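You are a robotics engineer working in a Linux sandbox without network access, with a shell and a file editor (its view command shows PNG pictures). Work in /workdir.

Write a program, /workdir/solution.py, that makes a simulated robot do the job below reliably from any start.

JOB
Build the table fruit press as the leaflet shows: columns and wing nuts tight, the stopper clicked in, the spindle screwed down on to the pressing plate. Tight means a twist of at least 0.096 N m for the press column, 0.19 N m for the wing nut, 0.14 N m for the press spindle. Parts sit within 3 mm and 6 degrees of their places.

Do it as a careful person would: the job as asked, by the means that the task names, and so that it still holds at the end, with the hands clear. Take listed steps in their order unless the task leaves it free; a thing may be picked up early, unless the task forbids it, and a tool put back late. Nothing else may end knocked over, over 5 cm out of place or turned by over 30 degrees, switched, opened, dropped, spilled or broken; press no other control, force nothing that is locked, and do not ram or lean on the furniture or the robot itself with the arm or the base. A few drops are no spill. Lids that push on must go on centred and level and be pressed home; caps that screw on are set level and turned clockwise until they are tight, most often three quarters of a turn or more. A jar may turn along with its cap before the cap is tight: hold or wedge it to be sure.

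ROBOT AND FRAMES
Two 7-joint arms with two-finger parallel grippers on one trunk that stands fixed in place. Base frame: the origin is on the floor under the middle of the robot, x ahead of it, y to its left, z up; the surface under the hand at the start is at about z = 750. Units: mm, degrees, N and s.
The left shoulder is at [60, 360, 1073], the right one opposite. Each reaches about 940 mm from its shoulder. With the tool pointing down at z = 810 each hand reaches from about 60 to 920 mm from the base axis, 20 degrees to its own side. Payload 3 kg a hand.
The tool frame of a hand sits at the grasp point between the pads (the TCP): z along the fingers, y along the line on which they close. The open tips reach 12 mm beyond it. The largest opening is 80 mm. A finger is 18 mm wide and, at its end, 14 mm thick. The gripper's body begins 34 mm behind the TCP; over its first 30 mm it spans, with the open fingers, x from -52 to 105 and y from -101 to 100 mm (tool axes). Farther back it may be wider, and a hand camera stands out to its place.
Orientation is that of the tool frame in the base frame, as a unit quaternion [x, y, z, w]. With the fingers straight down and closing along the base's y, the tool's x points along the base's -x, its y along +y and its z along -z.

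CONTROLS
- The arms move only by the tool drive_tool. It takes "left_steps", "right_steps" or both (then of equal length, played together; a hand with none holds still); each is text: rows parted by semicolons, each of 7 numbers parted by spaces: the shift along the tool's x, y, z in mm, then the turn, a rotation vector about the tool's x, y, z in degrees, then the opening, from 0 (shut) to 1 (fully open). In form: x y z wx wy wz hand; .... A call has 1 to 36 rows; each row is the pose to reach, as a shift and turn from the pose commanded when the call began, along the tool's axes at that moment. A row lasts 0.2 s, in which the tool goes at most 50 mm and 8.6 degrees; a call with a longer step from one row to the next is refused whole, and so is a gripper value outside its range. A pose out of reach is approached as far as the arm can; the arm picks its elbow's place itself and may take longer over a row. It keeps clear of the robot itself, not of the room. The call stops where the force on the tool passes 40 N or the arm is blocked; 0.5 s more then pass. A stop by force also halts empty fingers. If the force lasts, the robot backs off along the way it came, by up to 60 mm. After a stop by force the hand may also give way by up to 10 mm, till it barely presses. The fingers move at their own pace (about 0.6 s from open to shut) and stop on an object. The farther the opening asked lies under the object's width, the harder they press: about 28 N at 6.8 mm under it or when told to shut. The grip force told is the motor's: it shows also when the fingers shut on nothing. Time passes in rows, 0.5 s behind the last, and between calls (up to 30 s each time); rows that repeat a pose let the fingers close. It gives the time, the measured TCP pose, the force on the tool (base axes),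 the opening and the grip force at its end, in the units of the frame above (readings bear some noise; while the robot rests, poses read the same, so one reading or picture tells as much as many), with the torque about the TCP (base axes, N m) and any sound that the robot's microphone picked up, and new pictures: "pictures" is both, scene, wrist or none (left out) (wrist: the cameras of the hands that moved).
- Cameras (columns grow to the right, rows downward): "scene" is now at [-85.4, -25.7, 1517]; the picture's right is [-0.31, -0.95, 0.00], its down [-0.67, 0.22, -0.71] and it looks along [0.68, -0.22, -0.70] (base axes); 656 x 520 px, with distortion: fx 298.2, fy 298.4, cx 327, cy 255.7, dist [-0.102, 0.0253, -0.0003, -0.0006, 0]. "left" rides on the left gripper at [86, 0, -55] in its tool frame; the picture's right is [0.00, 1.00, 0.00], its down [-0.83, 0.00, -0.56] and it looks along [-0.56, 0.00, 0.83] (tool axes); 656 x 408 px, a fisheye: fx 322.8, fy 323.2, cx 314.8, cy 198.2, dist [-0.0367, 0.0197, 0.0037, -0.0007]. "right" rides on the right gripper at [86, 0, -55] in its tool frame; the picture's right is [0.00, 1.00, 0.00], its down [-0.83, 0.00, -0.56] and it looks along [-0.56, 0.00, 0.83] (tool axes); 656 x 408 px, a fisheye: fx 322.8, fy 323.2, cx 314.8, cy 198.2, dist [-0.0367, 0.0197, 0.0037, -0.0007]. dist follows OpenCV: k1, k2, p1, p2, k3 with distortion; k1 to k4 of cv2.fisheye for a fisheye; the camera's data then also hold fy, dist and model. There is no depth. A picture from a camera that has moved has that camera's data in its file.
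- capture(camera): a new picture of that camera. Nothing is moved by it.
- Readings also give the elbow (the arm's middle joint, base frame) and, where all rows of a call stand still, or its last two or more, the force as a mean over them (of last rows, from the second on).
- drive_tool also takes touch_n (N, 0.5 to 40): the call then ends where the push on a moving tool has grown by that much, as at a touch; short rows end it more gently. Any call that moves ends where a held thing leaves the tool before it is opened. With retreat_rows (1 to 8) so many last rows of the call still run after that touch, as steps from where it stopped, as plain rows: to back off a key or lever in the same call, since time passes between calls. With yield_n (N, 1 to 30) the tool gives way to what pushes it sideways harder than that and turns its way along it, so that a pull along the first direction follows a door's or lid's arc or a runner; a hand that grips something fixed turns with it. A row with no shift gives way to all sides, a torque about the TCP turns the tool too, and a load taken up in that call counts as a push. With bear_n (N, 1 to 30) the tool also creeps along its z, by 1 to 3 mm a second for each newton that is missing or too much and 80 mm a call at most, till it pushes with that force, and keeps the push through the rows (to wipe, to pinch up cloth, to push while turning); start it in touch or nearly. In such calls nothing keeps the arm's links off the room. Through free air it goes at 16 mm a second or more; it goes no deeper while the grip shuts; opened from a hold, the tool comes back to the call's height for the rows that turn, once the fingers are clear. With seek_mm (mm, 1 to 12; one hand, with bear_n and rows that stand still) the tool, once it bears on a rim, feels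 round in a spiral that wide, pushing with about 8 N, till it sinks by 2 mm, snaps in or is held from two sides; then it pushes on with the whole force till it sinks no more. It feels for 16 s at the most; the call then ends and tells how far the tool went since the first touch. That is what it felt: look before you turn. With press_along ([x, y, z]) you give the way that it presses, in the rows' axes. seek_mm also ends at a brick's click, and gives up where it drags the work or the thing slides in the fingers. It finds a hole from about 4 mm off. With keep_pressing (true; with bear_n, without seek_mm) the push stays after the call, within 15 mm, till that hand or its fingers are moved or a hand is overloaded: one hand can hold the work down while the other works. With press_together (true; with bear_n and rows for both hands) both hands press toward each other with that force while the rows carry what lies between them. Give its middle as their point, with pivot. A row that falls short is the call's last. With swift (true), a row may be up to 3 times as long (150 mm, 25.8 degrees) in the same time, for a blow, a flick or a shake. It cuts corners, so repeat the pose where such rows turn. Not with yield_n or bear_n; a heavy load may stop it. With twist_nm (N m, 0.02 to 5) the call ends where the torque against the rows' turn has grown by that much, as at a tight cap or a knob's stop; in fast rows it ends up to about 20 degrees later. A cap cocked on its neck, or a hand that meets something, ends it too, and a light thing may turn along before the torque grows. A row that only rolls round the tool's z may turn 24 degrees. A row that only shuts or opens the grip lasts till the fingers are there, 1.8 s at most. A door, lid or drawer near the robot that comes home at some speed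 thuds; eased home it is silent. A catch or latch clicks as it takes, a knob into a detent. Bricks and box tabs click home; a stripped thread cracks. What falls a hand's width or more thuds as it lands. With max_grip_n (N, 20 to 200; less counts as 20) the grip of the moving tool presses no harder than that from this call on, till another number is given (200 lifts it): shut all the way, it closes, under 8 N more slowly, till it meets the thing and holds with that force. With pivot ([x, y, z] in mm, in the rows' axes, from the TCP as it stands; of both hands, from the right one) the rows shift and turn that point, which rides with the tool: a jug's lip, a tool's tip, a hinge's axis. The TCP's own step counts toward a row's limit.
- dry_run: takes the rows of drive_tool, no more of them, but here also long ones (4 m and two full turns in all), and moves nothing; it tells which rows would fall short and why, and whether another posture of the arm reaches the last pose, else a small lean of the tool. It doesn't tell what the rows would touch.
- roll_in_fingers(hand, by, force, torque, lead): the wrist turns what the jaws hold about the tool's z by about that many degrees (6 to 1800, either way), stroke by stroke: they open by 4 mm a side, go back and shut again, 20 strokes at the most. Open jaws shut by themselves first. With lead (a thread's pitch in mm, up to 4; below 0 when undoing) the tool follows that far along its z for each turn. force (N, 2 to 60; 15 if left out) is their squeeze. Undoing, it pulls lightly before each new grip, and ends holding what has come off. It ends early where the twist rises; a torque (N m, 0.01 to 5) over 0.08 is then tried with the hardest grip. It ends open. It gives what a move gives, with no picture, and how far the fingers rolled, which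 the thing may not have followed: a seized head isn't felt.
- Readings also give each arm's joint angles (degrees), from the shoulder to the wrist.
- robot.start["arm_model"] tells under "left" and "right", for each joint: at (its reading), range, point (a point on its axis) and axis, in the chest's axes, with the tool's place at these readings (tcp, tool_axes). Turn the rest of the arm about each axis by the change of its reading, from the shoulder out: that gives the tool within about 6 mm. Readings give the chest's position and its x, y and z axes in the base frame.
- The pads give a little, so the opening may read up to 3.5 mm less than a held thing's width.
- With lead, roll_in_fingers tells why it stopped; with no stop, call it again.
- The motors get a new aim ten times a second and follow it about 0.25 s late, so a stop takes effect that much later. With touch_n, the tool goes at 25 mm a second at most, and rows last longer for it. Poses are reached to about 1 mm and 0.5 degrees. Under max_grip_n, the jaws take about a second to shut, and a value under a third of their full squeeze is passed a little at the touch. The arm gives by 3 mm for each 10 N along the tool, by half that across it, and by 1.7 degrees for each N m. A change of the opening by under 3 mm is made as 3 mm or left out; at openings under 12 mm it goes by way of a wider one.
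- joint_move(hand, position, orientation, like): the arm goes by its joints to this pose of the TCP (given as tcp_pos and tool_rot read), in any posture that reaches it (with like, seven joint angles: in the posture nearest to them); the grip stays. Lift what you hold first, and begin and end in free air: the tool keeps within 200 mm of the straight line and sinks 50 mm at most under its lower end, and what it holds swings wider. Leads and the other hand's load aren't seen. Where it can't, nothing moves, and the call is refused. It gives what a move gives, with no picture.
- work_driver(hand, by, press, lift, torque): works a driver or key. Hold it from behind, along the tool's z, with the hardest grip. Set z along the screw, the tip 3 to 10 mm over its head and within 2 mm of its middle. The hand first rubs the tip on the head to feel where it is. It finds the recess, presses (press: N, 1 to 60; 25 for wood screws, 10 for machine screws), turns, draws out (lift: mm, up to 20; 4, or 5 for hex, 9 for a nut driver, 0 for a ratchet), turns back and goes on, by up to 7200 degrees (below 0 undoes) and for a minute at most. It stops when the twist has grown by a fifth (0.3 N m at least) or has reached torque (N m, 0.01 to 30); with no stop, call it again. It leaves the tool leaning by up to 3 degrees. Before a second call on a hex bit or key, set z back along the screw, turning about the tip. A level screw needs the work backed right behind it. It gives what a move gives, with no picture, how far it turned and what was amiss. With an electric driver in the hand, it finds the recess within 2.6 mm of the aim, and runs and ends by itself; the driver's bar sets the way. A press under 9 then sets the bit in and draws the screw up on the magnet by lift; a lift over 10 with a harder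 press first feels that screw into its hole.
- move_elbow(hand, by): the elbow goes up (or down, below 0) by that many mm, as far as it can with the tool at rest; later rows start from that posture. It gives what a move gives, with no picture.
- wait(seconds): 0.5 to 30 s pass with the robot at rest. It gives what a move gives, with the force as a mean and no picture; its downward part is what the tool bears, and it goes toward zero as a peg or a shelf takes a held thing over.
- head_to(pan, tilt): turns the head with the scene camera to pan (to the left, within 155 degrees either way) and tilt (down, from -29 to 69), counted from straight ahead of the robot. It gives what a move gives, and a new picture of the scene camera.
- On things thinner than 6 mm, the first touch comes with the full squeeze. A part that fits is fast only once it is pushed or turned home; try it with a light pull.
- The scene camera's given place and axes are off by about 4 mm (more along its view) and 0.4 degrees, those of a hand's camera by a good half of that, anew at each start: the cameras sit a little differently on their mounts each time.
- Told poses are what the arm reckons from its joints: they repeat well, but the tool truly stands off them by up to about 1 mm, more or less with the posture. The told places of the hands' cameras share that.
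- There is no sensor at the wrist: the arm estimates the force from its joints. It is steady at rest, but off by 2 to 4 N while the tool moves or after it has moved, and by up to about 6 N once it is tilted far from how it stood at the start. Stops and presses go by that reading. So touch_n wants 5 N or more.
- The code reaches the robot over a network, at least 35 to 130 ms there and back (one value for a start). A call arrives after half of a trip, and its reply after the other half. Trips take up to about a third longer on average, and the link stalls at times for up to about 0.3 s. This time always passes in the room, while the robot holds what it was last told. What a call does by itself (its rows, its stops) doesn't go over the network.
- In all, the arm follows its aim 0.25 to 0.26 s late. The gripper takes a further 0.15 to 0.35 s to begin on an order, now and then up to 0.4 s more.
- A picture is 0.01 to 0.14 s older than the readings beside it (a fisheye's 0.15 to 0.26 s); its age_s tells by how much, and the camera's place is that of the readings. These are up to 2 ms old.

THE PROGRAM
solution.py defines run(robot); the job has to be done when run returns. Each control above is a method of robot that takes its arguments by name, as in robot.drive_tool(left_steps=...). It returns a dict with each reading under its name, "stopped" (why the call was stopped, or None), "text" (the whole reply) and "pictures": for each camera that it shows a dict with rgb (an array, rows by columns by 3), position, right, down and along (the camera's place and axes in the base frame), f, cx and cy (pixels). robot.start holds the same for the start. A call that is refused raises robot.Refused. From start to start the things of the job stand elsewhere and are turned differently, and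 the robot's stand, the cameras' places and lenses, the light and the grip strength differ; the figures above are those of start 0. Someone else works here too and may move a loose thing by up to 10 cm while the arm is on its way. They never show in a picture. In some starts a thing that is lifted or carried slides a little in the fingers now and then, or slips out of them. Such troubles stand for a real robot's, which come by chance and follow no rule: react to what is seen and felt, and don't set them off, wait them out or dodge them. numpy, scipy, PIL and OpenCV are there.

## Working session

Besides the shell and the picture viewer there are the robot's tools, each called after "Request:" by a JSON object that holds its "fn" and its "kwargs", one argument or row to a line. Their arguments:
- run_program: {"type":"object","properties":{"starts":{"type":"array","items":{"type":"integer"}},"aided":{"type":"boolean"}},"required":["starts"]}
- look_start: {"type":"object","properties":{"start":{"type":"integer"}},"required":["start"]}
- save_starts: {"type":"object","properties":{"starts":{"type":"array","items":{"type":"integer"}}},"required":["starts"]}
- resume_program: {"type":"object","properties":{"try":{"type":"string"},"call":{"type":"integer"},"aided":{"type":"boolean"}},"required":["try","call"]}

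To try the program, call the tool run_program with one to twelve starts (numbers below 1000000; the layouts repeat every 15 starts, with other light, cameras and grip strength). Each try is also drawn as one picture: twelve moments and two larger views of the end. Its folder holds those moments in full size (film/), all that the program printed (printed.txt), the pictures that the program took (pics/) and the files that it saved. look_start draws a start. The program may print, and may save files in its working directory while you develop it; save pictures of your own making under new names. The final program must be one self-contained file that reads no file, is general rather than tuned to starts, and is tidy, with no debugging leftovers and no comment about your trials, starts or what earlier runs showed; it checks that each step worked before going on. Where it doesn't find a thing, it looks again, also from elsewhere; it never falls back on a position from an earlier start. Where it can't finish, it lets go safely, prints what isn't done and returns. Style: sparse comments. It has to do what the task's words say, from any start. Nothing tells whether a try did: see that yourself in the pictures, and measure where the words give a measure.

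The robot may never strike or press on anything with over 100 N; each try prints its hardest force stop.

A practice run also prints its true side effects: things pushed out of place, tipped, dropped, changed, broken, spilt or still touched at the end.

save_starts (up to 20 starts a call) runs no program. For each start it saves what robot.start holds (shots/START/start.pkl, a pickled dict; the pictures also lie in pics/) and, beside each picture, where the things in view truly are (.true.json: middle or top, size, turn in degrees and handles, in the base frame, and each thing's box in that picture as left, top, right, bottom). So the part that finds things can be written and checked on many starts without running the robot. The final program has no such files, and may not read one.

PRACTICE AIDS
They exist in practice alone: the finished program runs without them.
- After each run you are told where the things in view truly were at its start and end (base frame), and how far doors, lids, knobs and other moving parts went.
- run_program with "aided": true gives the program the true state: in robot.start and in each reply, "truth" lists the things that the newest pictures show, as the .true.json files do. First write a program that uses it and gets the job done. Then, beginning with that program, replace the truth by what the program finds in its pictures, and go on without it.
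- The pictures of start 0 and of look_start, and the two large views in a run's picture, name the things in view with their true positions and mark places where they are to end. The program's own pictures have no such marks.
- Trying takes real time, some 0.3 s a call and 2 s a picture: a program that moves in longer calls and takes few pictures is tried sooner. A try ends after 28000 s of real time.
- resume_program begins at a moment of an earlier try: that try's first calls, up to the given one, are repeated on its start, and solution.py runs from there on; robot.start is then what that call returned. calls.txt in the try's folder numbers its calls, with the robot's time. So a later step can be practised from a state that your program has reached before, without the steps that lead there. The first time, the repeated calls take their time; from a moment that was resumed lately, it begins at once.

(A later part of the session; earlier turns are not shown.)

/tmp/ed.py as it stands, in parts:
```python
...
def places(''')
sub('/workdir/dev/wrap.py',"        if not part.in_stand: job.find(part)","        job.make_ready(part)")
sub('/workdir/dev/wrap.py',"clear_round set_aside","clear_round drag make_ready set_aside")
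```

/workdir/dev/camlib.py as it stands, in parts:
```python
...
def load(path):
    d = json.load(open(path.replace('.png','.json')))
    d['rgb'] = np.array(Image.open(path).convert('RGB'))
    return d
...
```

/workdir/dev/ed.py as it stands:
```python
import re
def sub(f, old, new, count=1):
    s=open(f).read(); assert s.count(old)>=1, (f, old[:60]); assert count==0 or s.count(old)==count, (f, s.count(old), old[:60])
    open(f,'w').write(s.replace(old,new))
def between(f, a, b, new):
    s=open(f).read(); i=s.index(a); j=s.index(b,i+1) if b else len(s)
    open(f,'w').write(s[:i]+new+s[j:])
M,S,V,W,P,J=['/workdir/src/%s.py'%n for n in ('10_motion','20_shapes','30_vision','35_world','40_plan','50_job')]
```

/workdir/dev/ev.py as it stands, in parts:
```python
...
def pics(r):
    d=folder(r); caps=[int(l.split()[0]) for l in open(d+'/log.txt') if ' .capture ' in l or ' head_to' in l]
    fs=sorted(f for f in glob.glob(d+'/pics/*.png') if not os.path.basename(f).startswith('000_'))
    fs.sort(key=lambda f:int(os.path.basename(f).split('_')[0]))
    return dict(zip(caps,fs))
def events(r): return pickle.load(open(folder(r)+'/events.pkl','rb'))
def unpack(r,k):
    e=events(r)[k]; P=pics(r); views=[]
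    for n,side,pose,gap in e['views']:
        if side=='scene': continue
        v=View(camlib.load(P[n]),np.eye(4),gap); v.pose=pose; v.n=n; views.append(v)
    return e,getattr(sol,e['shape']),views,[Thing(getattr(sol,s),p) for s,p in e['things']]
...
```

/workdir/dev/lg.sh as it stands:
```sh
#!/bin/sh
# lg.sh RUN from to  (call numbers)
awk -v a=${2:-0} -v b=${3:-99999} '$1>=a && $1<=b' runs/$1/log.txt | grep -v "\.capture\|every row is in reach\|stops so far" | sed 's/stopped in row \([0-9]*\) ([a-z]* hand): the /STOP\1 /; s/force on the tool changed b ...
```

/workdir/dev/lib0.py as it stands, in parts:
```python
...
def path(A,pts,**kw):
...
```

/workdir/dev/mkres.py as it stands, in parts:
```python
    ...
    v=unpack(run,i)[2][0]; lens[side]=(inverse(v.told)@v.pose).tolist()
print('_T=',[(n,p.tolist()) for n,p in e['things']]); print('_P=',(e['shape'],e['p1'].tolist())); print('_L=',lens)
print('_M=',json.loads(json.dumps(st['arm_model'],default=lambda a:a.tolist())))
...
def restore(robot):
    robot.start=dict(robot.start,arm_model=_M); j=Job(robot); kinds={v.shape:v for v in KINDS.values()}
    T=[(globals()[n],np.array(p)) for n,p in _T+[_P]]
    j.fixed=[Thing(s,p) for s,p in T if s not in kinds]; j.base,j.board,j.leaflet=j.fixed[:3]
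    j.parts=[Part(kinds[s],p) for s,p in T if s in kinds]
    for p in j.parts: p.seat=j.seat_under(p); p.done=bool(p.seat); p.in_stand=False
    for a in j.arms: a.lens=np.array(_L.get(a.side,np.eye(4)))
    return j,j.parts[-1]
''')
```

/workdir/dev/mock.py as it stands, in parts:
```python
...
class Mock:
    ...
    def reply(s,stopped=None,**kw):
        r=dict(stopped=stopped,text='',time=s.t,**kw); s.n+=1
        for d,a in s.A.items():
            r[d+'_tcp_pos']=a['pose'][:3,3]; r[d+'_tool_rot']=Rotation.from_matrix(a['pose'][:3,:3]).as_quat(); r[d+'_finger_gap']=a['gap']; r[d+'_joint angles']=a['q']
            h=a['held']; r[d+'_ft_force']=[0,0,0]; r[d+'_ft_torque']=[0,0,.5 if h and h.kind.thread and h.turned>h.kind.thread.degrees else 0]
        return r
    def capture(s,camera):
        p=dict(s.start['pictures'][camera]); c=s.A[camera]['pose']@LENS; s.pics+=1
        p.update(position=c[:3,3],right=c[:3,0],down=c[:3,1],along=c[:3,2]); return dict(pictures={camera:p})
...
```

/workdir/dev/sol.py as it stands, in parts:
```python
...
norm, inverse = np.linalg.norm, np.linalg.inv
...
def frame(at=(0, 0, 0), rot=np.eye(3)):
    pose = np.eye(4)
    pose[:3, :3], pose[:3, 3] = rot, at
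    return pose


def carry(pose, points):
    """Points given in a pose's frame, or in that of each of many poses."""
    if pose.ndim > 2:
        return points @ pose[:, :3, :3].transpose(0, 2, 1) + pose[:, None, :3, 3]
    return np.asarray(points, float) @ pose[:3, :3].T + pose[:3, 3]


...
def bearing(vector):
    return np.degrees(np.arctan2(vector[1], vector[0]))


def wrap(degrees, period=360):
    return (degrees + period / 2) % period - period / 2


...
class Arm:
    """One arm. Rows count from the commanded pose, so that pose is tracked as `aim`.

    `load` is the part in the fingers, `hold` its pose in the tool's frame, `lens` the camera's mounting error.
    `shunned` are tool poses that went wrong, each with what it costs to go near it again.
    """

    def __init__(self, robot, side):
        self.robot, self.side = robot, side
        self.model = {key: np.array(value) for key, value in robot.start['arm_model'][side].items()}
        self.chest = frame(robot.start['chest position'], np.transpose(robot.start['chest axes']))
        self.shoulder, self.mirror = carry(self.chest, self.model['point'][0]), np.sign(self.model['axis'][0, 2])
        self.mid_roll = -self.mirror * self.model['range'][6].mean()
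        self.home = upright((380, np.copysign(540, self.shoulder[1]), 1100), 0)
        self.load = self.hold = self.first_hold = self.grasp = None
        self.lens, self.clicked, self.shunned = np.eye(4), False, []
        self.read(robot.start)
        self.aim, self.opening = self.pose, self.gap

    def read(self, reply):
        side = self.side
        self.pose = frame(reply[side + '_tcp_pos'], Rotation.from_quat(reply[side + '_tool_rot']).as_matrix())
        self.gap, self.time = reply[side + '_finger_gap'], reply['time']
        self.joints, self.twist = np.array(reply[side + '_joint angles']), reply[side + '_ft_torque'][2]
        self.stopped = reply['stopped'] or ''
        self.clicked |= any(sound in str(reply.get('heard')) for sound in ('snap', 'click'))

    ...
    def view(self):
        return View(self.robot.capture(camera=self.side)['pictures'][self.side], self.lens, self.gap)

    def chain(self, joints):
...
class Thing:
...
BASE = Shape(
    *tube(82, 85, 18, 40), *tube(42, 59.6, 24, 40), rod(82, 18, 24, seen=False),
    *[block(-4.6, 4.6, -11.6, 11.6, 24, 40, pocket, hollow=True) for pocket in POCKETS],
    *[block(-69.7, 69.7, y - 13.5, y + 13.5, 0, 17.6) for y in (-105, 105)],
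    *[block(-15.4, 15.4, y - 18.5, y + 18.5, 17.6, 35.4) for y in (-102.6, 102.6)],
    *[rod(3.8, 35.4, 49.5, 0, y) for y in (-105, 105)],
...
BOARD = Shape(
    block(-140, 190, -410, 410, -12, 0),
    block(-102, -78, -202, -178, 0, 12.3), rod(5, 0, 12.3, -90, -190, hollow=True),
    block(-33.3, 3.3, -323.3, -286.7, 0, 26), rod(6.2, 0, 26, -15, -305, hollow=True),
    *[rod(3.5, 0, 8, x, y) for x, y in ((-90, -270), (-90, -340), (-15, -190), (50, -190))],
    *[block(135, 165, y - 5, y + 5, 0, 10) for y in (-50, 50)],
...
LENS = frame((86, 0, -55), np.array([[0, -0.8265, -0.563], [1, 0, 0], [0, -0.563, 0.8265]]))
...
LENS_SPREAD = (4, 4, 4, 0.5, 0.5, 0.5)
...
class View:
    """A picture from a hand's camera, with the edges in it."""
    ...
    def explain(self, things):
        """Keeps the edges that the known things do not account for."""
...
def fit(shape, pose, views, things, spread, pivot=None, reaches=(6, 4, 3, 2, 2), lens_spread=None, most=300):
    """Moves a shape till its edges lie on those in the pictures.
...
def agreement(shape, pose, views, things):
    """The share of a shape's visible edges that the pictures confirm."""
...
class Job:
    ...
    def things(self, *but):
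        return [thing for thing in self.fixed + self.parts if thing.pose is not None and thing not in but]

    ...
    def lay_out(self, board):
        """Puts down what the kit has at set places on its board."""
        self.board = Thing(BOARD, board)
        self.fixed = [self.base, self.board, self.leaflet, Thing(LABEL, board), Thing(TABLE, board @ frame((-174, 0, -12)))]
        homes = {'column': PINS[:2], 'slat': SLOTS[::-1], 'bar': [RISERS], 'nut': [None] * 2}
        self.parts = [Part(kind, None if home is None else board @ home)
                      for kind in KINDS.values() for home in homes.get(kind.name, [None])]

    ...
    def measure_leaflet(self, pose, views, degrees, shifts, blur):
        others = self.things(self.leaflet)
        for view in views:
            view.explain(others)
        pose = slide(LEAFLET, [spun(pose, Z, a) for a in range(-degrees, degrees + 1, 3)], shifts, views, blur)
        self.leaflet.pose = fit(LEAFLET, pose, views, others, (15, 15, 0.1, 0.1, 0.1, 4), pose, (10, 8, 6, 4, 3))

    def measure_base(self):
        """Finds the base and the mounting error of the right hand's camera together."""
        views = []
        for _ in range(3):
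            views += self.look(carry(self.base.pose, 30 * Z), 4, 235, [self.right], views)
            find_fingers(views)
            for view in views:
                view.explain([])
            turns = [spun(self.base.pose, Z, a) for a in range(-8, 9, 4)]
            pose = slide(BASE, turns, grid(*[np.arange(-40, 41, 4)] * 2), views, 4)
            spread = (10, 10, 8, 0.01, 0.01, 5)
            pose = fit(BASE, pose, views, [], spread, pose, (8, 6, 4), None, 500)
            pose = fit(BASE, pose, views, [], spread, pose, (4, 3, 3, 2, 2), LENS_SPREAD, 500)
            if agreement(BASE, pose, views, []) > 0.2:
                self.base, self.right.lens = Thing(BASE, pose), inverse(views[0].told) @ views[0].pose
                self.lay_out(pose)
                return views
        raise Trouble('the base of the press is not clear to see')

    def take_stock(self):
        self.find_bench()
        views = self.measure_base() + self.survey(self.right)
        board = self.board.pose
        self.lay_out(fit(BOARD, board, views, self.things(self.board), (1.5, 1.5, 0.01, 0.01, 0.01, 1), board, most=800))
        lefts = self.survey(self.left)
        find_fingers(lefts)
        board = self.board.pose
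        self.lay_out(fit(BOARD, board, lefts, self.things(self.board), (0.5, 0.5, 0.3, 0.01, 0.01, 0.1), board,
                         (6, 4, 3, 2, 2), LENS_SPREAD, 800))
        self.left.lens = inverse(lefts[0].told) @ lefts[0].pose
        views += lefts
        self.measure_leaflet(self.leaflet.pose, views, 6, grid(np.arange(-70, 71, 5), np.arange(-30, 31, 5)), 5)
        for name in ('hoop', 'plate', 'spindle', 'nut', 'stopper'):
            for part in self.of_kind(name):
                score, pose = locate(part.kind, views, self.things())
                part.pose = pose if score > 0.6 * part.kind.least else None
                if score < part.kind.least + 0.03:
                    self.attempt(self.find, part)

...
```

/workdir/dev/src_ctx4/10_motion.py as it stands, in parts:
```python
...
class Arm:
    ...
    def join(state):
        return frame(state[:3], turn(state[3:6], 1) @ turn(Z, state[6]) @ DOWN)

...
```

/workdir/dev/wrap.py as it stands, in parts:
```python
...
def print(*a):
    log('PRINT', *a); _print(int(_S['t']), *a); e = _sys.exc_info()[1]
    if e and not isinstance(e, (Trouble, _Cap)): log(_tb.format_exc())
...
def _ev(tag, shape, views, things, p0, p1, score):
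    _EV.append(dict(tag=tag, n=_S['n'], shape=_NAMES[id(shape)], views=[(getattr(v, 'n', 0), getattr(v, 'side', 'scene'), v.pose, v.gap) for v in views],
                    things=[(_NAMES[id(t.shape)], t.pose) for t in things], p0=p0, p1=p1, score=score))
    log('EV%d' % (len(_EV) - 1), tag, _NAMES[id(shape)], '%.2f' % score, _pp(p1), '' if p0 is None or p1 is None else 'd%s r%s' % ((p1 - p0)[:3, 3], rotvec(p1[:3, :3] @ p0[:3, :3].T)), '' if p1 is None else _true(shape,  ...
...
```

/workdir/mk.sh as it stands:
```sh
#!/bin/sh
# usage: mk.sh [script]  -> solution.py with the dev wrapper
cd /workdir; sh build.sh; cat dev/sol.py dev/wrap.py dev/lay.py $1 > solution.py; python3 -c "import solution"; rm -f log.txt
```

```bash
cd /workdir; grep -n "EV13[3-9] \|EV14[0-4] " runs/030_start404/log.txt | cut -c1-220; W=200 sh dev/lg.sh 030_start404 $(grep "EV134 " runs/030_start404/log.txt | awk '{print $1-4, $1+28}'); cat dev/t53.py
```

```text
1124: 685 1055.7 EV133 fit:see_load BOARD 0.00 [ 681.3 -158.2  761.1] t0.0 y-0 d[1.1 1.2 0. ] r[-0.   0.  -0.5] 
1142: 694 1066.6 EV134 fit:pick SPINDLE 0.00 [ 664.2 -463.1  763.1] t0.4 y-180 d[ 0. -0. -0.] r[ 0.4 -0.2  0.6] 
1152: 701 1076.1 EV135 see_load SPINDLE 0.09 [ 681.  -157.6  917.7] t0.3 y-120 d[ -0.   0. -10.] r[0. 0. 0.] 
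1153: 701 1076.1 EV136 fit:see_load BASE 0.00 [ 681.4 -158.8  761.8] t0.0 y0 d[ 0.4  0.4 -0. ] r[-0.   0.   0.1] 
1156: 703 1077.6 EV137 see_load SPINDLE 0.09 [ 681.1 -159.4  924.6] t0.3 y-120 d[  0.   -0.  -12.5] r[0. 0. 0.] 
1157: 703 1077.6 EV138 fit:see_load BASE 0.00 [ 681.9 -158.8  761.8] t0.0 y0 d[ 0.9  0.4 -0. ] r[-0.  0. -0.] 
1160: 705 1079.1 EV139 see_load SPINDLE 0.09 [ 681.4 -159.3  927.7] t0.3 y-120 d[ -0.    0.  -11.5] r[0. 0. 0.] 
1161: 705 1079.1 EV140 fit:see_load BASE 0.00 [ 681.8 -158.6  761.8] t0.0 y0 d[ 0.8  0.7 -0. ] r[-0.   0.   0.1] 
1204: 743 1162.6 EV141 inspect SPINDLE 0.32 [ 681.8 -158.5  884.7] t0.2 y-27 d[-0.  0. -0.] r[ 0.2  0.1 37.1] 
1220: 755 1176.1 EV142 inspect STOPPER 0.17 [ 610.7 -158.6  779.8] t1.1 y60 d[ 0.8  0.2 -0.7] r[-0.4  0.2 -0. ] 
1221: 755 1176.1 EV143 inspect COLUMN 0.18 [681.7 -53.4 798. ] t0.3 y64 d[0.4 0.1 0.6] r[ 0.6 -0.5 -0.1] 
1222: 755 1176.1 EV144 inspect COLUMN 0.19 [ 682.  -263.5  797.9] t0.2 y140 d[1.1 0.1 0.2] r[0.5 0.5 0.1] 
 690 1063.2 .r let_go/back_off n4 [667.8 -495 835.6] L45 Y98 g23.0 F [-1 0 1] T0.02 q [-42, 47, 24, 90, 21, 69, -131] 
 690 1063.2 real 1852 cpu 157 MB 230
 690 1063.2 > advance spindle
 690 1063.2 > make_ready spindle
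 690 1063.2 > plan spindle
 691 1063.2 LEG right c0.1 [664.2 -463.1 838.1] L0 Y0 -> seat[681.4 -158.4 972.8] L0 Y60 grip[0 0 75] w19.5 short0
 691 1063.2 > pick spindle
 693 1066.6 .r travel/go n12 [664 -462.8 873 ] L1 Y0 g31.0 F [-3 2 -0] T-0.05 q [-6, 26, -3, 113, 2, 39, -10] 
 694 1066.6 EV134 fit:pick SPINDLE 0.00 [664.2 -463.1 763.1] t0.4 y-180 d[0 0 -0] r[0.4 -0.2 0.6] 
 694 1066.6 still True
 695 1067.8 .r pick/lower_round n1 [664.3 -463.8 861.7] L0 Y0 g31.0 F [-1 0 -0] T-0.09 q [-7, 27, -2, 113, 2, 39, -11] 
 696 1069.5 .r lower_round/feel n6 [663.9 -463.1 838.3] L0 Y0 g31.0 F [-2 1 0] T0.06 q [-7, 30, -2, 113, 2, 36, -11] 
 697 1071.0 .r pick/shut n2 [663.9 -463 838.4] L0 Y0 g20.0 F [-2 1 1] T0.10 q [-7, 30, -2, 113, 2, 36, -11] 
 698 1072.0 .r transfer/pick n2 [663.9 -463 861.7] L0 Y0 g20.0 F [-2 0 -1] T-0.16 q [-6, 27, -2, 113, 2, 39, -11] 
 698 1072.0 > put
 700 1076.1 .r travel/go n16 [681.3 -157.9 1003 ] L0 Y60 g20.0 F [1 1 -2] T-0.03 q [7, 22, 12, 98, -5, 59, -38] 
 701 1076.1 EV135 see_load SPINDLE 0.09 [681 -157.6 917.7] t0.3 y-120 d[0 0 -10] r[0 0 0] 
 701 1076.1 EV136 fit:see_load BASE 0.00 [681.4 -158.8 761.8] t0.0 y0 d[0.4 0.4 0 ] r[0 0 0.1] 
 702 1077.6 .r transfer/put n3 [681.2 -159.1 1012.4] L1 Y60 g20.0 F [-1 2 -0] T0.09 q [7, 21, 12, 98, -5, 61, -38] 
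 703 1077.6 EV137 see_load SPINDLE 0.09 [681.1 -159.4 924.6] t0.3 y-120 d[0 0 -12.5] r[0 0 0] 
 703 1077.6 EV138 fit:see_load BASE 0.00 [681.9 -158.8 761.8] t0.0 y0 d[0.9 0.4 0 ] r[0 0 -0] 
 704 1079.1 .r transfer/put n3 [681.6 -159.1 1014.5] L1 Y60 g20.0 F [-2 1 -2] T0.07 q [7, 21, 12, 97, -5, 61, -38] 
 705 1079.1 EV139 see_load SPINDLE 0.09 [681.4 -159.3 927.7] t0.3 y-120 d[0 0 -11.5] r[0 0 0] 
 705 1079.1 EV140 fit:see_load BASE 0.00 [681.8 -158.6 761.8] t0.0 y0 d[0.8 0.7 0 ] r[0 0 0.1] 
 705 1079.1 > enter
 706 1080.2 .r enter/align n1 [681.5 -159 1006.4] L1 Y60 g20.0 F [-1 1 -0] T-0.04 q [7, 22, 12, 98, -5, 60, -38] 
 707 1082.2 .r enter/feel n7 [681.4 -159.5 987.3] L1 Y60 g20.0 F [0 2 -2] T-0.02 q [7, 23, 12, 99, -6, 58, -38] STOP7 touch
 708 1083.3 .r enter/feel n2 [681.7 -159.4 980.8] L1 Y60 g20.0 F [-2 2 1] T0.09 q [7, 23, 12, 99, -6, 57, -38] 
 708 1083.3 < enter True left -3.8
 708 1083.3 > screw spindle
 709 1084.8 .r screw/stroke n4 [681.5 -158.8 979.8] L0 Y-26 g20.0 F [-2 0 -1] T0.02 q [18, 23, 0, 100, 0, 56, 44] 
 710 1086.0 .r screw/fingers n2 [681.9 -158.6 980.3] L0 Y-27 g32.0 F [-2 0 -0] T-0.08 q [18, 23, 0, 100, 0, 56, 45] 
 711 1089.0 .r screw/wind_back n12 [682 -159 972.7] L0 Y153 g32.0 F [-1 1 0] T0.07 q [-3, 25, 24, 100, -12, 56, -127] 
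 712 1092.0 .r screw/stroke n11 [681.7 -159.7 970.3] L0 Y-27 g20.0 F [-1 -3 2] T0.02 q [19, 23, -2, 100, 0, 55, 44] 
 713 1093.4 .r screw/fingers n2 [681.7 -158.8 970.9] L0 Y-27 g32.0 F [-1 1 2] T-0.03 q [19, 23, -2, 100, 0, 55, 44] 
 714 1096.4 .r screw/wind_back n12 [682 -158.5 970.7] L0 Y153 g32.0 F [-1 1 3] T-0.05 q [-2, 25, 22, 100, -11, 56, -127] 
 715 1099.7 .r screw/stroke n11 [682.1 -159.7 968.7] L0 Y-27 g20.0 F [-3 -2 2] T0.03 q [20, 23, -3, 101, 1, 55, 44] 
 716 1100.9 .r screw/fingers n2 [682.1 -158.6 968.7] L0 Y-27 g32.0 F [-2 0 2] T0.03 q [20, 24, -3, 101, 1, 55, 44] 
 717 1103.9 .r screw/wind_back n12 [682.3 -158.1 968.9] L0 Y153 g32.0 F [-1 0 0] T0.09 q [0, 25, 19, 100, -10, 55, -128] 
 718 1107.1 .r screw/stroke n11 [681.8 -159.6 966.9] L0 Y-28 g20.0 F [-2 -3 1] T0.07 q [22, 24, -5, 101, 2, 54, 43] 
 719 1108.5 .r screw/fingers n2 [681.7 -158.8 967.9] L0 Y-27 g32.0 F [-2 0 1] T0.15 q [22, 24, -5, 101, 2, 55, 43] 
 720 1111.7 .r screw/wind_back n12 [682.4 -158.1 967 ] L0 Y153 g32.0 F [1 2 -0] T0.05 q [2, 25, 18, 100, -9, 55, -129] 
 721 1114.9 .r screw/stroke n11 [681.7 -159.4 965.1] L0 Y-27 g19.8 F [-1 -2 1] T0.00 q [24, 24, -7, 101, 3, 54, 42] 
 722 1116.3 .r screw/fingers n2 [681.7 -158.6 966.2] L0 Y-27 g31.8 F [0 0 1] T-0.04 q [24, 24, -7, 101, 3, 54, 42] 
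"""t53.py RUN EV... : held part: planned hold (red) and estimate (cyan), large"""
import sys
sys.path.insert(0,'/workdir/dev')
from ev import *
ims=[]
for a in sys.argv[1:]:
    if '_' in a: run=a; continue
    e,shape,views,things=unpack(run,int(a)); v=views[0]
    at=carry(e['p0'],shape.middle)
    ims.append(tile(v,shape,[(e['p0'],(255,0,0)),(e['p1'],(0,255,255))],[],at,shape.radius*0.9+6,440))
save(ims,3)
```

```bash
cd /workdir/dev; python3 t53.py 030_start404 135 137 139 030_start407 124 030_start425 94 030_start408 31; grep -h "< enter" ../runs/030_start40[0-9]/log.txt | tail -0; for r in 400 401 402 404 406 407 409; do grep "< enter" ../runs/030_start$r/log.txt | tail -1; done
```

```text
 677 1070.5 < enter True left 3.0
 741 1104.7 < enter True left 1.1
 617  894.9 < enter True left 1.2
 708 1083.3 < enter True left -3.8
 677  950.6 < enter True left 1.4
 719  957.7 < enter True left 0.3
 697 1058.4 < enter True left 0.1
```

View /tmp/ev.png

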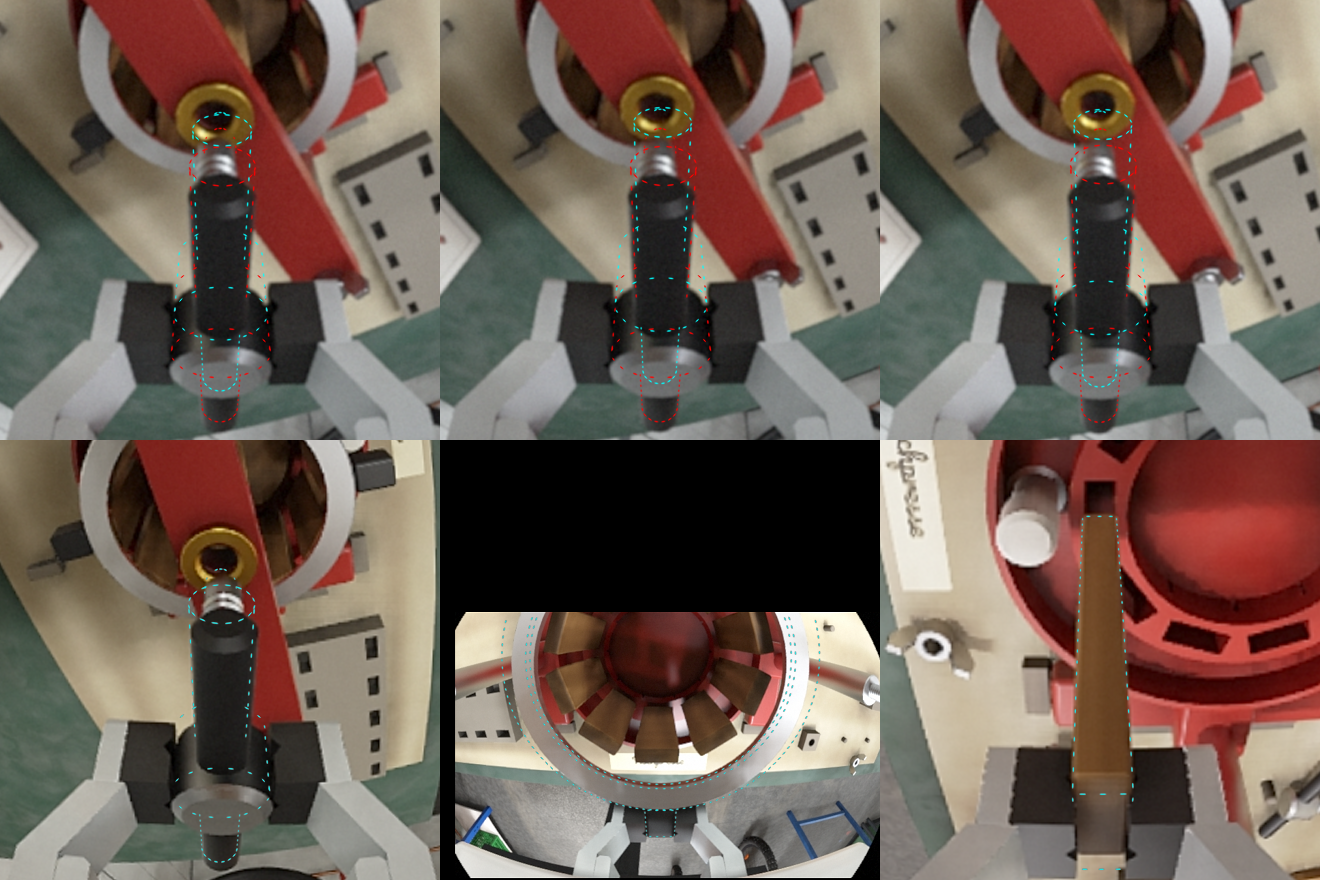

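```bash
cd /workdir/dev; cat > t61.py <<'E'
"""wide pick fit on logged in-stand picks"""
import sys
sys.path.insert(0,'/workdir/dev')
from ev import *
import ev
for d in sorted(glob.glob('/workdir/runs/'+sys.argv[1])):
    run=os.path.basename(d)
    if not os.path.exists(d+'/events.pkl'): continue
    E=events(run); P=pics(run); ev.events=lambda r:E; ev.pics=lambda r:P
    for k,e in enumerate(E):
        if e['tag']!='fit:pick' or len(e['views'])>1: continue
        try: e,shape,views,things=ev.unpack(run,k)
        except Exception as x: continue
        p0=e['p0']; g={'SLAT':78,'COLUMN':94,'SPINDLE':72,'STOPPER':31,'BAR':13}.get(e['shape'],0)
        r=fit(shape,p0,views,things,(1.5,1.5,.01,1.5,1.5,2),frame(p0[:3,3]),(14,10,7,4,3,2))
        a,b=[carry(p,g*Z)-carry(p0,g*Z) for p in (e['p1'],r)]
        for v in views: v.explain(things)
        if norm(a-b)>0.8 or e['shape']=='SPINDLE': print(run,k,e['shape'],views[0].side if hasattr(views[0],'side') else e['views'][0][1],'old',a.round(1),'new',b.round(1),'ag %.2f %.2f'%(agreement(shape,e['p1'],views,things),agreement(shape,r,views,things)),flush=True)
    ev.events=events; ev.pics=pics
E
python3 t61.py '030_start40[0-5]' > /tmp/a.txt & python3 t61.py '030_start4[12]*' > /tmp/b.txt; python3 t61.py '030_start40[6-9]' >> /tmp/b.txt; wait; cat /tmp/a.txt /tmp/b.txt
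```

```text
030_start400 20 COLUMN right old [ 1.2 -0.6 -0. ] new [ 4.   1.8 -0. ] ag 0.21 0.36
030_start400 24 COLUMN right old [ 0.9 -0.5 -0. ] new [ 2.3  2.  -0. ] ag 0.33 0.43
030_start400 125 SPINDLE right old [ 2.9 -0.5 -0. ] new [ 2.9 -0.5 -0. ] ag 0.47 0.49
030_start401 111 BAR right old [ 0.2  0.1 -0. ] new [ 0.2 -1.2 -0. ] ag 0.35 0.29
030_start401 132 SPINDLE right old [ 0.6 -1.7 -0. ] new [ 0.6 -1.7 -0. ] ag 0.45 0.45
030_start402 115 SPINDLE right old [ 1.4 -0.5 -0. ] new [ 1.4 -0.5 -0. ] ag 0.51 0.51
030_start403 27 COLUMN right old [ 1.   0.7 -0. ] new [ 2.1  2.8 -0. ] ag 0.37 0.42
030_start403 81 SLAT right old [ 0.9 -0.9 -0. ] new [ 0.9  3.3 -0. ] ag 0.28 0.32
030_start404 13 COLUMN right old [ 0.4 -0.1 -0. ] new [ 1.7  1.1 -0. ] ag 0.29 0.36
030_start404 26 COLUMN right old [ 0.5  0.6 -0. ] new [ 2.7  3.  -0. ] ag 0.31 0.38
030_start404 30 COLUMN right old [ 0.9  0.2 -0. ] new [ 2.  1. -0.] ag 0.41 0.41
030_start404 134 SPINDLE right old [-0.1 -0.5 -0. ] new [ 3.7 -0.4 -0.1] ag 0.25 0.36
030_start405 23 COLUMN right old [ 0.8  0.7 -0. ] new [ 2.   1.9 -0. ] ag 0.23 0.29
030_start405 90 COLUMN right old [ 0.8  0.4 -0. ] new [ 2.1  1.7 -0. ] ag 0.35 0.42
030_start411 125 SPINDLE right old [ 1.2 -0.2 -0. ] new [ 1.2 -0.2 -0. ] ag 0.48 0.48
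030_start425 24 COLUMN right old [ 0.2 -0.2 -0. ] new [ 1.   0.7 -0. ] ag 0.27 0.23
030_start425 54 SLAT right old [ 0.  0. -0.] new [ 0.   1.3 -0. ] ag 0.59 0.62
030_start425 80 SLAT right old [-0.3  0.9 -0. ] new [-0.2  2.3 -0. ] ag 0.48 0.51
030_start425 106 BAR right old [ 0.1 -0.1 -0. ] new [-0.8 -0.1 -0. ] ag 0.32 0.31
030_start425 133 SPINDLE right old [ 1.6 -0.3 -0. ] new [ 1.6 -0.3 -0. ] ag 0.52 0.52
030_start406 79 SLAT right old [-1. -0. -0.] new [-1.  1. -0.] ag 0.49 0.46
030_start406 122 SPINDLE right old [ 1.1 -0.6 -0. ] new [ 1.2 -0.6 -0. ] ag 0.54 0.53
030_start407 23 COLUMN right old [-0.9  1.1 -0. ] new [ 0.3  2.5 -0. ] ag 0.41 0.48
030_start407 27 COLUMN right old [ 0.1  0.1 -0. ] new [ 0.1  2.4 -0. ] ag 0.22 0.44
030_start407 123 SPINDLE right old [ 0.3 -0.4 -0. ] new [ 2.   1.4 -0. ] ag 0.34 0.50
030_start408 22 COLUMN right old [ 0.4  0.4 -0. ] new [ 0.5  2.9 -0. ] ag 0.14 0.46
030_start408 26 COLUMN right old [-0.2  0.2 -0. ] new [-0.1  2.8 -0. ] ag 0.13 0.46
030_start408 76 SLAT right old [-0.4  0.1 -0. ] new [-0.5  2.7 -0. ] ag 0.43 0.53
030_start408 82 SLAT right old [-0.5 -0.2 -0. ] new [-0.5  2.6 -0. ] ag 0.33 0.45
030_start408 116 SLAT right old [-0.5  2.6 -0. ] new [-0.5  3.9 -0.1] ag 0.49 0.42
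030_start408 150 BAR right old [ 0.1  0.8 -0. ] new [ 0.2  3.4 -0. ] ag 0.28 0.46
030_start408 187 SPINDLE right old [ 1.8 -0.  -0. ] new [ 2.  -0.4 -0. ] ag 0.31 0.48
030_start409 24 COLUMN right old [ 0.9  0.3 -0. ] new [ 2.5  2.  -0. ] ag 0.22 0.30
030_start409 28 COLUMN right old [ 0.7  0.5 -0. ] new [ 1.5  1.6 -0. ] ag 0.32 0.39
030_start409 83 SLAT right old [ 0.3  1.4 -0. ] new [ 0.2  2.8 -0. ] ag 0.35 0.35
030_start409 129 SPINDLE right old [ 0.3 -0.  -0. ] new [ 1.4  0.5 -0. ] ag 0.40 0.51
```

```bash
cd /workdir/dev; cat > t62.py <<'E'
"""in-stand picks: offsets by arm against the right arm's and the left arm's board"""
import sys,collections
sys.path.insert(0,'/workdir/dev')
from ev import *
import ev
np.set_printoptions(suppress=True,precision=1)
for d in sorted(glob.glob('/workdir/runs/'+sys.argv[1])):
    run=os.path.basename(d)
    if not os.path.exists(d+'/events.pkl'): continue
    E=events(run); P=pics(run); ev.events=lambda r:E; ev.pics=lambda r:P
    B=[e['p1'] for e in E if e['tag']=='fit:take_stock'][:2]
    out=collections.defaultdict(list)
    for k,e in enumerate(E):
        if e['tag']!='fit:pick' or len(e['views'])>1: continue
        try: e,shape,views,things=ev.unpack(run,k)
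        except Exception as x: continue
        p0=e['p0']; g={'SLAT':78,'COLUMN':94,'SPINDLE':72,'STOPPER':31,'BAR':13}.get(e['shape'],0)
        if e['shape'] not in('SLAT','COLUMN','BAR'): continue
        r=fit(shape,p0,views,things,(1.5,1.5,.01,1.5,1.5,2),frame(p0[:3,3]),(14,10,7,4,3,2))
        out[e['views'][0][1][0]+e['shape'][:3]].append(np.r_[(carry(r,g*Z)-carry(p0,g*Z))[:2],(r-p0)[:2,3]])
    print(run[-3:],'R-L',(B[0]-B[1])[:3,3],' '.join('%s%d %s'%(k,len(v),np.mean(v,0)) for k,v in sorted(out.items())),flush=True)
    ev.events=events; ev.pics=pics
E
python3 t62.py '030_start40[0-5]' > /tmp/a.txt & python3 t62.py '030_start4[12]*' > /tmp/b.txt; python3 t62.py '030_start40[6-9]' >> /tmp/b.txt; wait; cat /tmp/a.txt /tmp/b.txt | sed 's/  */ /g'
```

```text
400 R-L [1.7 1.1 0.6] lSLA9 [ 0.3 -0.5 0.3 -0.3] rBAR1 [2.1 1.5 2.1 1.6] rCOL2 [3.1 1.9 2.4 0.6] rSLA1 [2.2 2. 1. 0.6]
401 R-L [-0.4 -0.5 -0.2] lSLA7 [-0. -0.1 -0. -0.2] rBAR1 [ 0.2 -1.2 0.2 -0.9] rCOL2 [ 0.3 -0. 0.1 -0.6] rSLA3 [ 0.2 -0.9 0.1 -0.3]
402 R-L [-0.9 1.2 -0.2] lSLA9 [ 0.1 -0.8 0.3 -0.2] rBAR1 [0.3 1.9 0.2 2.1] rCOL2 [ 0.6 1.7 -0.2 0.9] rSLA1 [-0.6 1.5 -1.4 0.7]
403 R-L [0.5 2. 0.7] lSLA9 [ 0.1 -0.6 0.4 -0.4] rCOL2 [1.3 1.8 2.1 2.1] rSLA1 [0.9 3.3 1.2 0.9]
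404 R-L [0.6 0.5 0.6] lSLA5 [ 0.2 -1.2 0. -0.3] rBAR1 [0.7 0.9 0.8 1. ] rCOL3 [2.1 1.7 0.7 0.3] rSLA5 [0.6 1.5 0.6 0.6]
405 R-L [ 0.3 1.1 -0.3] rCOL2 [2. 1.8 1. 1.1]
411 R-L [-1.6 1. -0.6] lSLA9 [ 0.6 -0.6 0.8 -0.2] rBAR1 [-0.5 1.2 -0.5 1.5] rCOL2 [-0.2 1.2 -0.9 0.7] rSLA1 [-1.1 0.7 -1.4 0.1]
425 R-L [-0.9 -0.8 -0.1] lSLA4 [ 0.1 -1. 0.2 -0.3] rBAR1 [-0.8 -0.1 -0.9 0. ] rCOL2 [ 1. 0.5 -0.3 -0.7] rSLA7 [-0.4 0.3 -0.3 0. ]
406 R-L [-1.5 0.1 -0.4] lSLA9 [ 0.2 -0.4 0.3 -0.3] rBAR1 [-0.3 0.8 -0.3 1. ] rCOL2 [ 0.1 0.8 -0.5 0.2] rSLA1 [-1. 1. -0.9 0.1]
407 R-L [-0.8 2.1 0.4] lSLA6 [ 0.2 -1.2 0.2 -0.4] rBAR1 [-0.5 2.7 -0.5 2.8] rCOL2 [ 0.2 2.5 -0.3 1.7] rSLA4 [-0.7 2.2 -0.2 0.6]
408 R-L [-0.3 2.8 -0.1] lSLA7 [ 0.3 -0.6 0.3 0. ] rBAR1 [0.2 3.4 0.2 3.6] rCOL2 [ 0.2 2.9 -0.5 2.1] rSLA5 [-0.6 3.1 -0.1 1. ]
409 R-L [0.2 0.6 0.6] lSLA4 [ 0.2 -0.6 0.5 -0. ] rBAR1 [0.6 1. 0.5 0.9] rCOL2 [2. 1.8 1. 0.9] rSLA6 [0.2 1.7 0.1 0.5]
```

```bash
cd /workdir/dev; cat > t63.py <<'E'
import sys,collections
sys.path.insert(0,'/workdir/dev')
from ev import *
np.set_printoptions(suppress=True,precision=1)
A=[]
for d in sorted(glob.glob('/workdir/runs/0[23][06]*')):
    run=os.path.basename(d)
    if not os.path.exists(d+'/events.pkl'): continue
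    E=events(run)
    B=[e['p1'] for e in E if e['tag']=='fit:take_stock'][:2]
    if len(B)<2: continue
    out=collections.defaultdict(list); last=None
    for e in E:
        if e['tag']=='see_load': last=e['shape']
        if e['tag']=='fit:see_load' and e['shape']=='BASE' and last=='SLAT': out[e['views'][0][1][0]].append((e['p1']-e['p0'])[:2,3])
    print(run,'R-L',(B[0]-B[1])[:3,3],'yaw %.2f'%(bearing(B[0][:3,0])-bearing(B[1][:3,0])),' '.join('%s%d %s sd%s'%(k,len(v),np.mean(v,0),np.std(v,0)) for k,v in sorted(out.items())))
E
python3 t63.py | sed 's/  */ /g'; grep -n "class Thing" -A14 ../src/20_shapes.py
```

```text
026_start300 R-L [-0.7 0.2 0.3] yaw 0.07 l2 [1. 0.2] sd[0.1 0.1] r16 [ 0.6 -0.5] sd[0.3 0.3]
026_start301 R-L [-0.2 0.7 0.3] yaw 0.14 l16 [ 0.2 -0. ] sd[0.3 0.2] r2 [ 0.2 -0.7] sd[0.1 0.3]
026_start302 R-L [-0. 0.4 -0.3] yaw 0.03 l7 [ 0.8 -0.5] sd[0.3 0.3] r12 [ 0.6 -1. ] sd[0.6 0.3]
026_start303 R-L [-0.7 0.4 0.2] yaw 0.01 
026_start304 R-L [-0.5 0.1 0.3] yaw 0.08 l4 [-0.5 0.3] sd[0.4 0.2] r14 [-1. -0.2] sd[0.3 0.3]
026_start305 R-L [0. 1. 0.4] yaw 0.11 l4 [-0.2 -0.8] sd[0.3 0.2] r13 [-0.2 -0.1] sd[0.4 0.2]
026_start307 R-L [-0.6 1.5 -0.4] yaw -0.01 l15 [-0.8 -0.5] sd[0.6 0.6] r2 [ 0.1 -0.1] sd[0.5 0.4]
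026_start309 R-L [0.6 1.3 0.1] yaw -0.02 l9 [-0.2 -0.2] sd[0.2 0.1] r9 [0.4 0.3] sd[0.3 0.2]
026_start311 R-L [-1.2 1.5 -0.3] yaw 0.28 l11 [ 0.6 -0.6] sd[0.3 0.3] r8 [-1.2 0. ] sd[0.2 0.3]
026_start312 R-L [-0.8 1.6 0.3] yaw 0.09 l16 [ 0.1 -0.8] sd[0.4 0.2] r2 [-0.5 -0.6] sd[0.2 0.4]
026_start313 R-L [-0.8 0.9 -0.1] yaw 0.03 l17 [-0.2 -1. ] sd[0.5 0.4]
026_start314 R-L [0.3 0.4 0.1] yaw 0.09 l6 [-0.4 -0.5] sd[0.4 0.4] r13 [ 0. -1.1] sd[0.6 0.5]
030_start400 R-L [1.7 1.1 0.6] yaw -0.12 l16 [-1.7 0.3] sd[0.5 0.4] r2 [0.1 0.3] sd[0.2 0.2]
030_start401 R-L [-0.4 -0.5 -0.2] yaw 0.08 l12 [1. 0.4] sd[0.4 0.3] r6 [ 0.4 -0.7] sd[0.5 0.2]
030_start402 R-L [-0.9 1.2 -0.2] yaw 0.18 l15 [ 0.3 -0.4] sd[0.5 0.4] r2 [-1.1 -0. ] sd[0.1 0.3]
030_start403 R-L [0.5 2. 0.7] yaw 0.25 l15 [-0.3 -1.2] sd[0.4 0.4] r3 [0.6 0.5] sd[0. 0.2]
030_start404 R-L [0.6 0.5 0.6] yaw -0.01 l10 [-0.2 0.5] sd[0.3 0.4] r9 [0.1 0.4] sd[0.2 0.2]
030_start405 R-L [ 0.3 1.1 -0.3] yaw 0.08 
030_start406 R-L [-1.5 0.1 -0.4] yaw 0.19 l15 [1.3 0.1] sd[0.5 0.4] r2 [ 0.2 -1.1] sd[0.3 0.5]
030_start407 R-L [-0.8 2.1 0.4] yaw 0.27 l12 [ 0.7 -0.9] sd[0.3 0.2] r8 [-0.5 0.6] sd[0.3 0.2]
030_start408 R-L [-0.3 2.8 -0.1] yaw 0.13 l14 [ 0.8 -1.5] sd[0.3 0.2] r18 [-0.2 0.2] sd[0.3 0.2]
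030_start409 R-L [0.2 0.6 0.6] yaw 0.14 l8 [-0.7 0.5] sd[0.3 0.3] r10 [-0.6 0.5] sd[0.3 0.2]
030_start411 R-L [-1.6 1. -0.6] yaw 0.13 l15 [ 1.6 -0.5] sd[0.5 0.6] r2 [-1.1 -0.4] sd[0.3 0.1]
030_start425 R-L [-0.9 -0.8 -0.1] yaw 0.02 l5 [1.5 0.2] sd[0.1 0.3] r13 [ 0.2 -1. ] sd[0.6 0.3]
83:class Thing:
84-    def __init__(self, shape, pose):
85-        self.shape = shape
86-        self.pose = self.first_pose = pose
87-
88-    @property
89-    def middle(self):
90-        return carry(self.pose, self.shape.middle)
91-
92-
93-# Sizes are those of the kit. Parts have their origin at the foot, with z up as they are mounted.
94-SIDEWAYS = turn(X, 90)
95-POCKETS = [frame(50 * heading(36 * k), turn(Z, 36 * k)) for k in range(10)]
96-SLOTS = [frame((x, 188 + 46 * k, 4)) for k in range(5) for x in (-78, -22)]
97-WING = [(7, 1.5), (19.4, 13), (18.7, 20.4), (12, 20.2), (7, 9)]
```

```bash
cd /workdir; python3 - <<'E'
import sys; sys.path.insert(0,'dev')
from ed import *
sub(M,"""    `load` is the part in the fingers, `hold` its pose in the tool's frame, `lens` the camera's mounting error.
    `shunned` are""","""    `load` is the part in the fingers and `hold` its pose in the tool's frame. `lens` is the camera's mounting error,
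    and `warp` makes this arm's readings agree with the other's.
    `shunned` are""")
sub(M,"self.lens, self.clicked, self.shunned = np.eye(4), False, []","self.lens, self.warp, self.clicked, self.shunned = np.eye(4), np.eye(4), False, []")
sub(M,"self.pose = frame(reply[side + '_tcp_pos']","self.pose = self.warp @ frame(reply[side + '_tcp_pos']")
sub(M,"""        return View(self.robot.capture(camera=self.side)['pictures'][self.side], self.lens, self.gap)
""","""        return View(self.robot.capture(camera=self.side)['pictures'][self.side], self.lens, self.gap).warped(self.warp)

    def calibrate(self, views, warp=np.eye(4)):
        self.lens, self.warp = inverse(views[0].told) @ views[0].pose, warp
        self.pose, self.aim = warp @ self.pose, warp @ self.aim
        return [view.warped(warp) for view in views]
""")
sub(V,"""    @property
    def eye(self):""","""    def warped(self, warp):
        self.told, self.pose = warp @ self.told, warp @ self.pose
        self.hand = [Thing(thing.shape, warp @ thing.pose) for thing in self.hand]
        return self

    @property
    def eye(self):""")
sub(J,"""                self.base, self.right.lens = Thing(BASE, pose), inverse(views[0].told) @ views[0].pose
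                self.lay_out(pose)
                return views
""","""                self.base = Thing(BASE, pose)
                self.lay_out(pose)
                return self.right.calibrate(views)
""")
between(J,"        self.lay_out(fit(BOARD, board, lefts","        self.measure_leaflet(self.leaflet.pose","""        seen = fit(BOARD, board, lefts, self.things(self.board), (1, 1, 0.4, 0.01, 0.01, 0.1), board,
                   (8, 6, 4, 3, 2, 2), LENS_SPREAD, 800)
        views += self.left.calibrate(lefts, board @ inverse(seen))
""")
E
grep -n "def unpack" -A22 dev/ev.py; grep -n "told\|lens" dev/mock.py
```

```text
12:def unpack(r,k):
13-    e=events(r)[k]; P=pics(r); views=[]
14-    for n,side,pose,gap in e['views']:
15-        if side=='scene': continue
16-        v=View(camlib.load(P[n]),np.eye(4),gap); v.pose=pose; v.n=n; views.append(v)
17-    return e,getattr(sol,e['shape']),views,[Thing(getattr(sol,s),p) for s,p in e['things']]
18-def tile(v,shape,poses,things,at,r,size=330):
19-    rp=r*323/norm(at-v.eye); s=size/2/rp; o=v.project(np.array(at,float))-rp
20-    im=cv2.warpAffine(np.float32(v.rgb),np.float32([[s,0,-o[0]*s],[0,s,-o[1]*s]]),(size,size),flags=cv2.INTER_CUBIC)
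21-    im=np.ascontiguousarray((255*np.clip(im/255,0,1)**.8).astype(np.uint8))
22-    for pose,col in poses:
23-        if pose is None: continue
24-        b=v.blockers(things,carry(pose,shape.middle),shape.radius)
25-        Pp,T,L=v.outline(shape,pose,b)
26-        for p,q in zip(v.project(Pp-T*.4),v.project(Pp+T*.4)):
27-            cv2.line(im,tuple(((p-o)*s*16).astype(int)),tuple(((q-o)*s*16).astype(int)),col,1,cv2.LINE_AA,4)
28-    return im
29-def save(ims,cols=4,f='/tmp/ev.png'):
30-    h=max(i.shape[0] for i in ims); w=max(i.shape[1] for i in ims); rows=-(-len(ims)//cols); out=np.zeros((rows*h,min(cols,len(ims))*w,3),np.uint8)
31-    for k,i in enumerate(ims): out[k//cols*h:k//cols*h+i.shape[0],k%cols*w:k%cols*w+i.shape[1]]=i
32-    cv2.imwrite(f,out[...,::-1])
33-if __name__=='__main__':
34-    ims=[]; run=None
```

```bash
cd /workdir; python3 - <<'E'
import sys; sys.path.insert(0,'dev')
from ed import *
sub(J,"""(1, 1, 0.4, 0.01, 0.01, 0.1), board,
                   (8, 6, 4, 3, 2, 2), LENS""","""(0.5, 0.5, 0.3, 0.01, 0.01, 0.1), board,
                   (6, 4, 3, 2, 2), LENS""")
sub('dev/wrap.py',"p0=p0, p1=p1, score=score))","p0=p0, p1=p1, score=score, told=[v.told for v in views], warp=_S['job'].left.warp))")
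sub('dev/ev.py',"""    for n,side,pose,gap in e['views']:
        if side=='scene': continue
        v=View(camlib.load(P[n]),np.eye(4),gap); v.pose""","""    for i,(n,side,pose,gap) in enumerate(e['views']):
        if side=='scene': continue
        v=View(camlib.load(P[n]),np.eye(4),gap)
        if 'told' in e: v.warped(e['told'][i]@inverse(v.told))
        v.pose""")
sub('dev/mkres.py',"print('_L=',lens)","print('_L=',lens); print('_W=',e.get('warp',np.eye(4)).tolist())")
sub('dev/mkres.py',"    return j,j.parts[-1]","    j.left.warp=np.array(_W); j.left.read(robot.start); j.left.aim=j.left.pose\n    return j,j.parts[-1]")
E
sh mk.sh; cd dev; head -c 2500 mock.py; (time timeout 500 python3 mock.py 3 | tail -8) 2>&1 | cut -c1-200
```

```text
"""Kinematic stand-in for the robot with perfect sight: checks logic, row limits and collisions."""
from dl import *
import pickle, traceback, random
class Refused(Exception): pass
def depth(points,thing):
    p=carry(inverse(thing.pose),points); s=thing.shape
    p=p[((p>s.points.min(0)-1)&(p<s.points.max(0)+1)).all(1)]
    if not len(p): return -9
    return -((s.planes[...,:3]@p.T+s.planes[...,3:]).max(1)).min()
def grounded(p,g):
    r=rested(p.kind,p.pose,g)
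    if norm(rotvec(r[:3,:3]@p.pose[:3,:3].T))<6 and abs(r[2,3]-p.pose[2,3])<3: return r
    rise=g.rise(carry(p.pose,p.shape.points),-2); return moved(p.pose,rise*Z) if abs(rise)<2.5 else p.pose
class Mock:
    Refused=Refused
    def __init__(s,k,world=None,verbose=True,drops=0):
        s.start=pickle.load(open('/workdir/shots/%d/start.pkl'%k,'rb')); s.t=0; s.n=0; s.v=verbose; s.pics=0; s.drops=drops
        w=world or pickle.load(open('/workdir/dev/world%d.pkl'%k,'rb'))
        s.T=[Thing(sh,p) for sh,(n,p) in zip((BASE,BOARD,LABEL,TABLE,LEAFLET),w)]+[Part(KINDS[n],p) for n,p in w[5:]]
        for p in s.T[5:]: p.turned=0; p.pose=grounded(p,Relief(s.T[:5]))
        s.A={d:dict(pose=frame(s.start[d+'_tcp_pos'],Rotation.from_quat(s.start[d+'_tool_rot']).as_matrix()),gap=79.9,held=None,q=np.array(s.start[d+'_joint angles'])) for d in('left','right')}
        s.model={d:Arm(s,d) for d in s.A}; s.hits={}
    def reply(s,stopped=None,**kw):
        r=dict(stopped=stopped,text='',time=s.t,**kw); s.n+=1
        for d,a in s.A.items():
            r[d+'_tcp_pos']=a['pose'][:3,3]; r[d+'_tool_rot']=Rotation.from_matrix(a['pose'][:3,:3]).as_quat(); r[d+'_finger_gap']=a['gap']; r[d+'_joint angles']=a['q']
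            h=a['held']; r[d+'_ft_force']=[0,0,0]; r[d+'_ft_torque']=[0,0,.5 if h and h.kind.thread and h.turned>h.kind.thread.degrees else 0]
        return r
    def capture(s,camera):
        p=dict(s.start['pictures'][camera]); c=s.A[camera]['pose']@LENS; s.pics+=1
        p.update(position=c[:3,3],right=c[:3,0],down=c[:3,1],along=c[:3,2]); return dict(pictures={camera:p})
    def dry_run(s,**kw): return dict(text='every row is in reach')
    def joint_move(s,hand,position,**kw):
        s.t+=5; s.A[hand]['pose']=upright(position,0); s.A[hand]['q']=np.array(kw['like']); print('   (joint move)',hand,'LOADED' if s.A[hand]['held'] else '',[f.name for f in traceback.extract_stack() if f.filename.endswith('sol.py')][-4:-1]); return s.reply()
    def hole(s,p,pose):
        for host,hs in ((s.T[0],p.kind.sea 494 nut     r c0.1   [ 787 -299  775] lean 0 yaw  30 -> seat[629 -55 933] lean 0 yaw  75 grip[ 0.  0. 14.] o12 0.1s
 594 nut     r c1.7   [ 557 -320  775] lean 0 yaw  85 -> seat[ 629 -265  933] lean 0 yaw  45 grip[ 0.  0. 14.] o12 0.1s
   (joint move) right  ['look', 'travel', 'go']
 699 spindle r c11.8 R [ 726 -365  777] lean12 yaw -17 -> spot[ 785 -443  776] lean11 yaw  60 grip[ 0.  7. 44.] o12 1.0s
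 720 spindle r c7.7 R [ 784 -445  778] lean41 yaw-120 -> stand[ 615 -473  810] lean45 yaw  90 grip[ 0.  8. 47.] o12 0.2s
 741 spindle r c0.1   [ 615 -464  838] lean 0 yaw   0 -> seat[ 629 -160  972] lean 0 yaw  60 grip[ 0.  0. 75.] o12 0.1s
The press is built.
sim 831 calls 457 pics 117 cpu 46 MB 202

real	0m46.825s
user	0m47.533s
sys	0m0.216s
```

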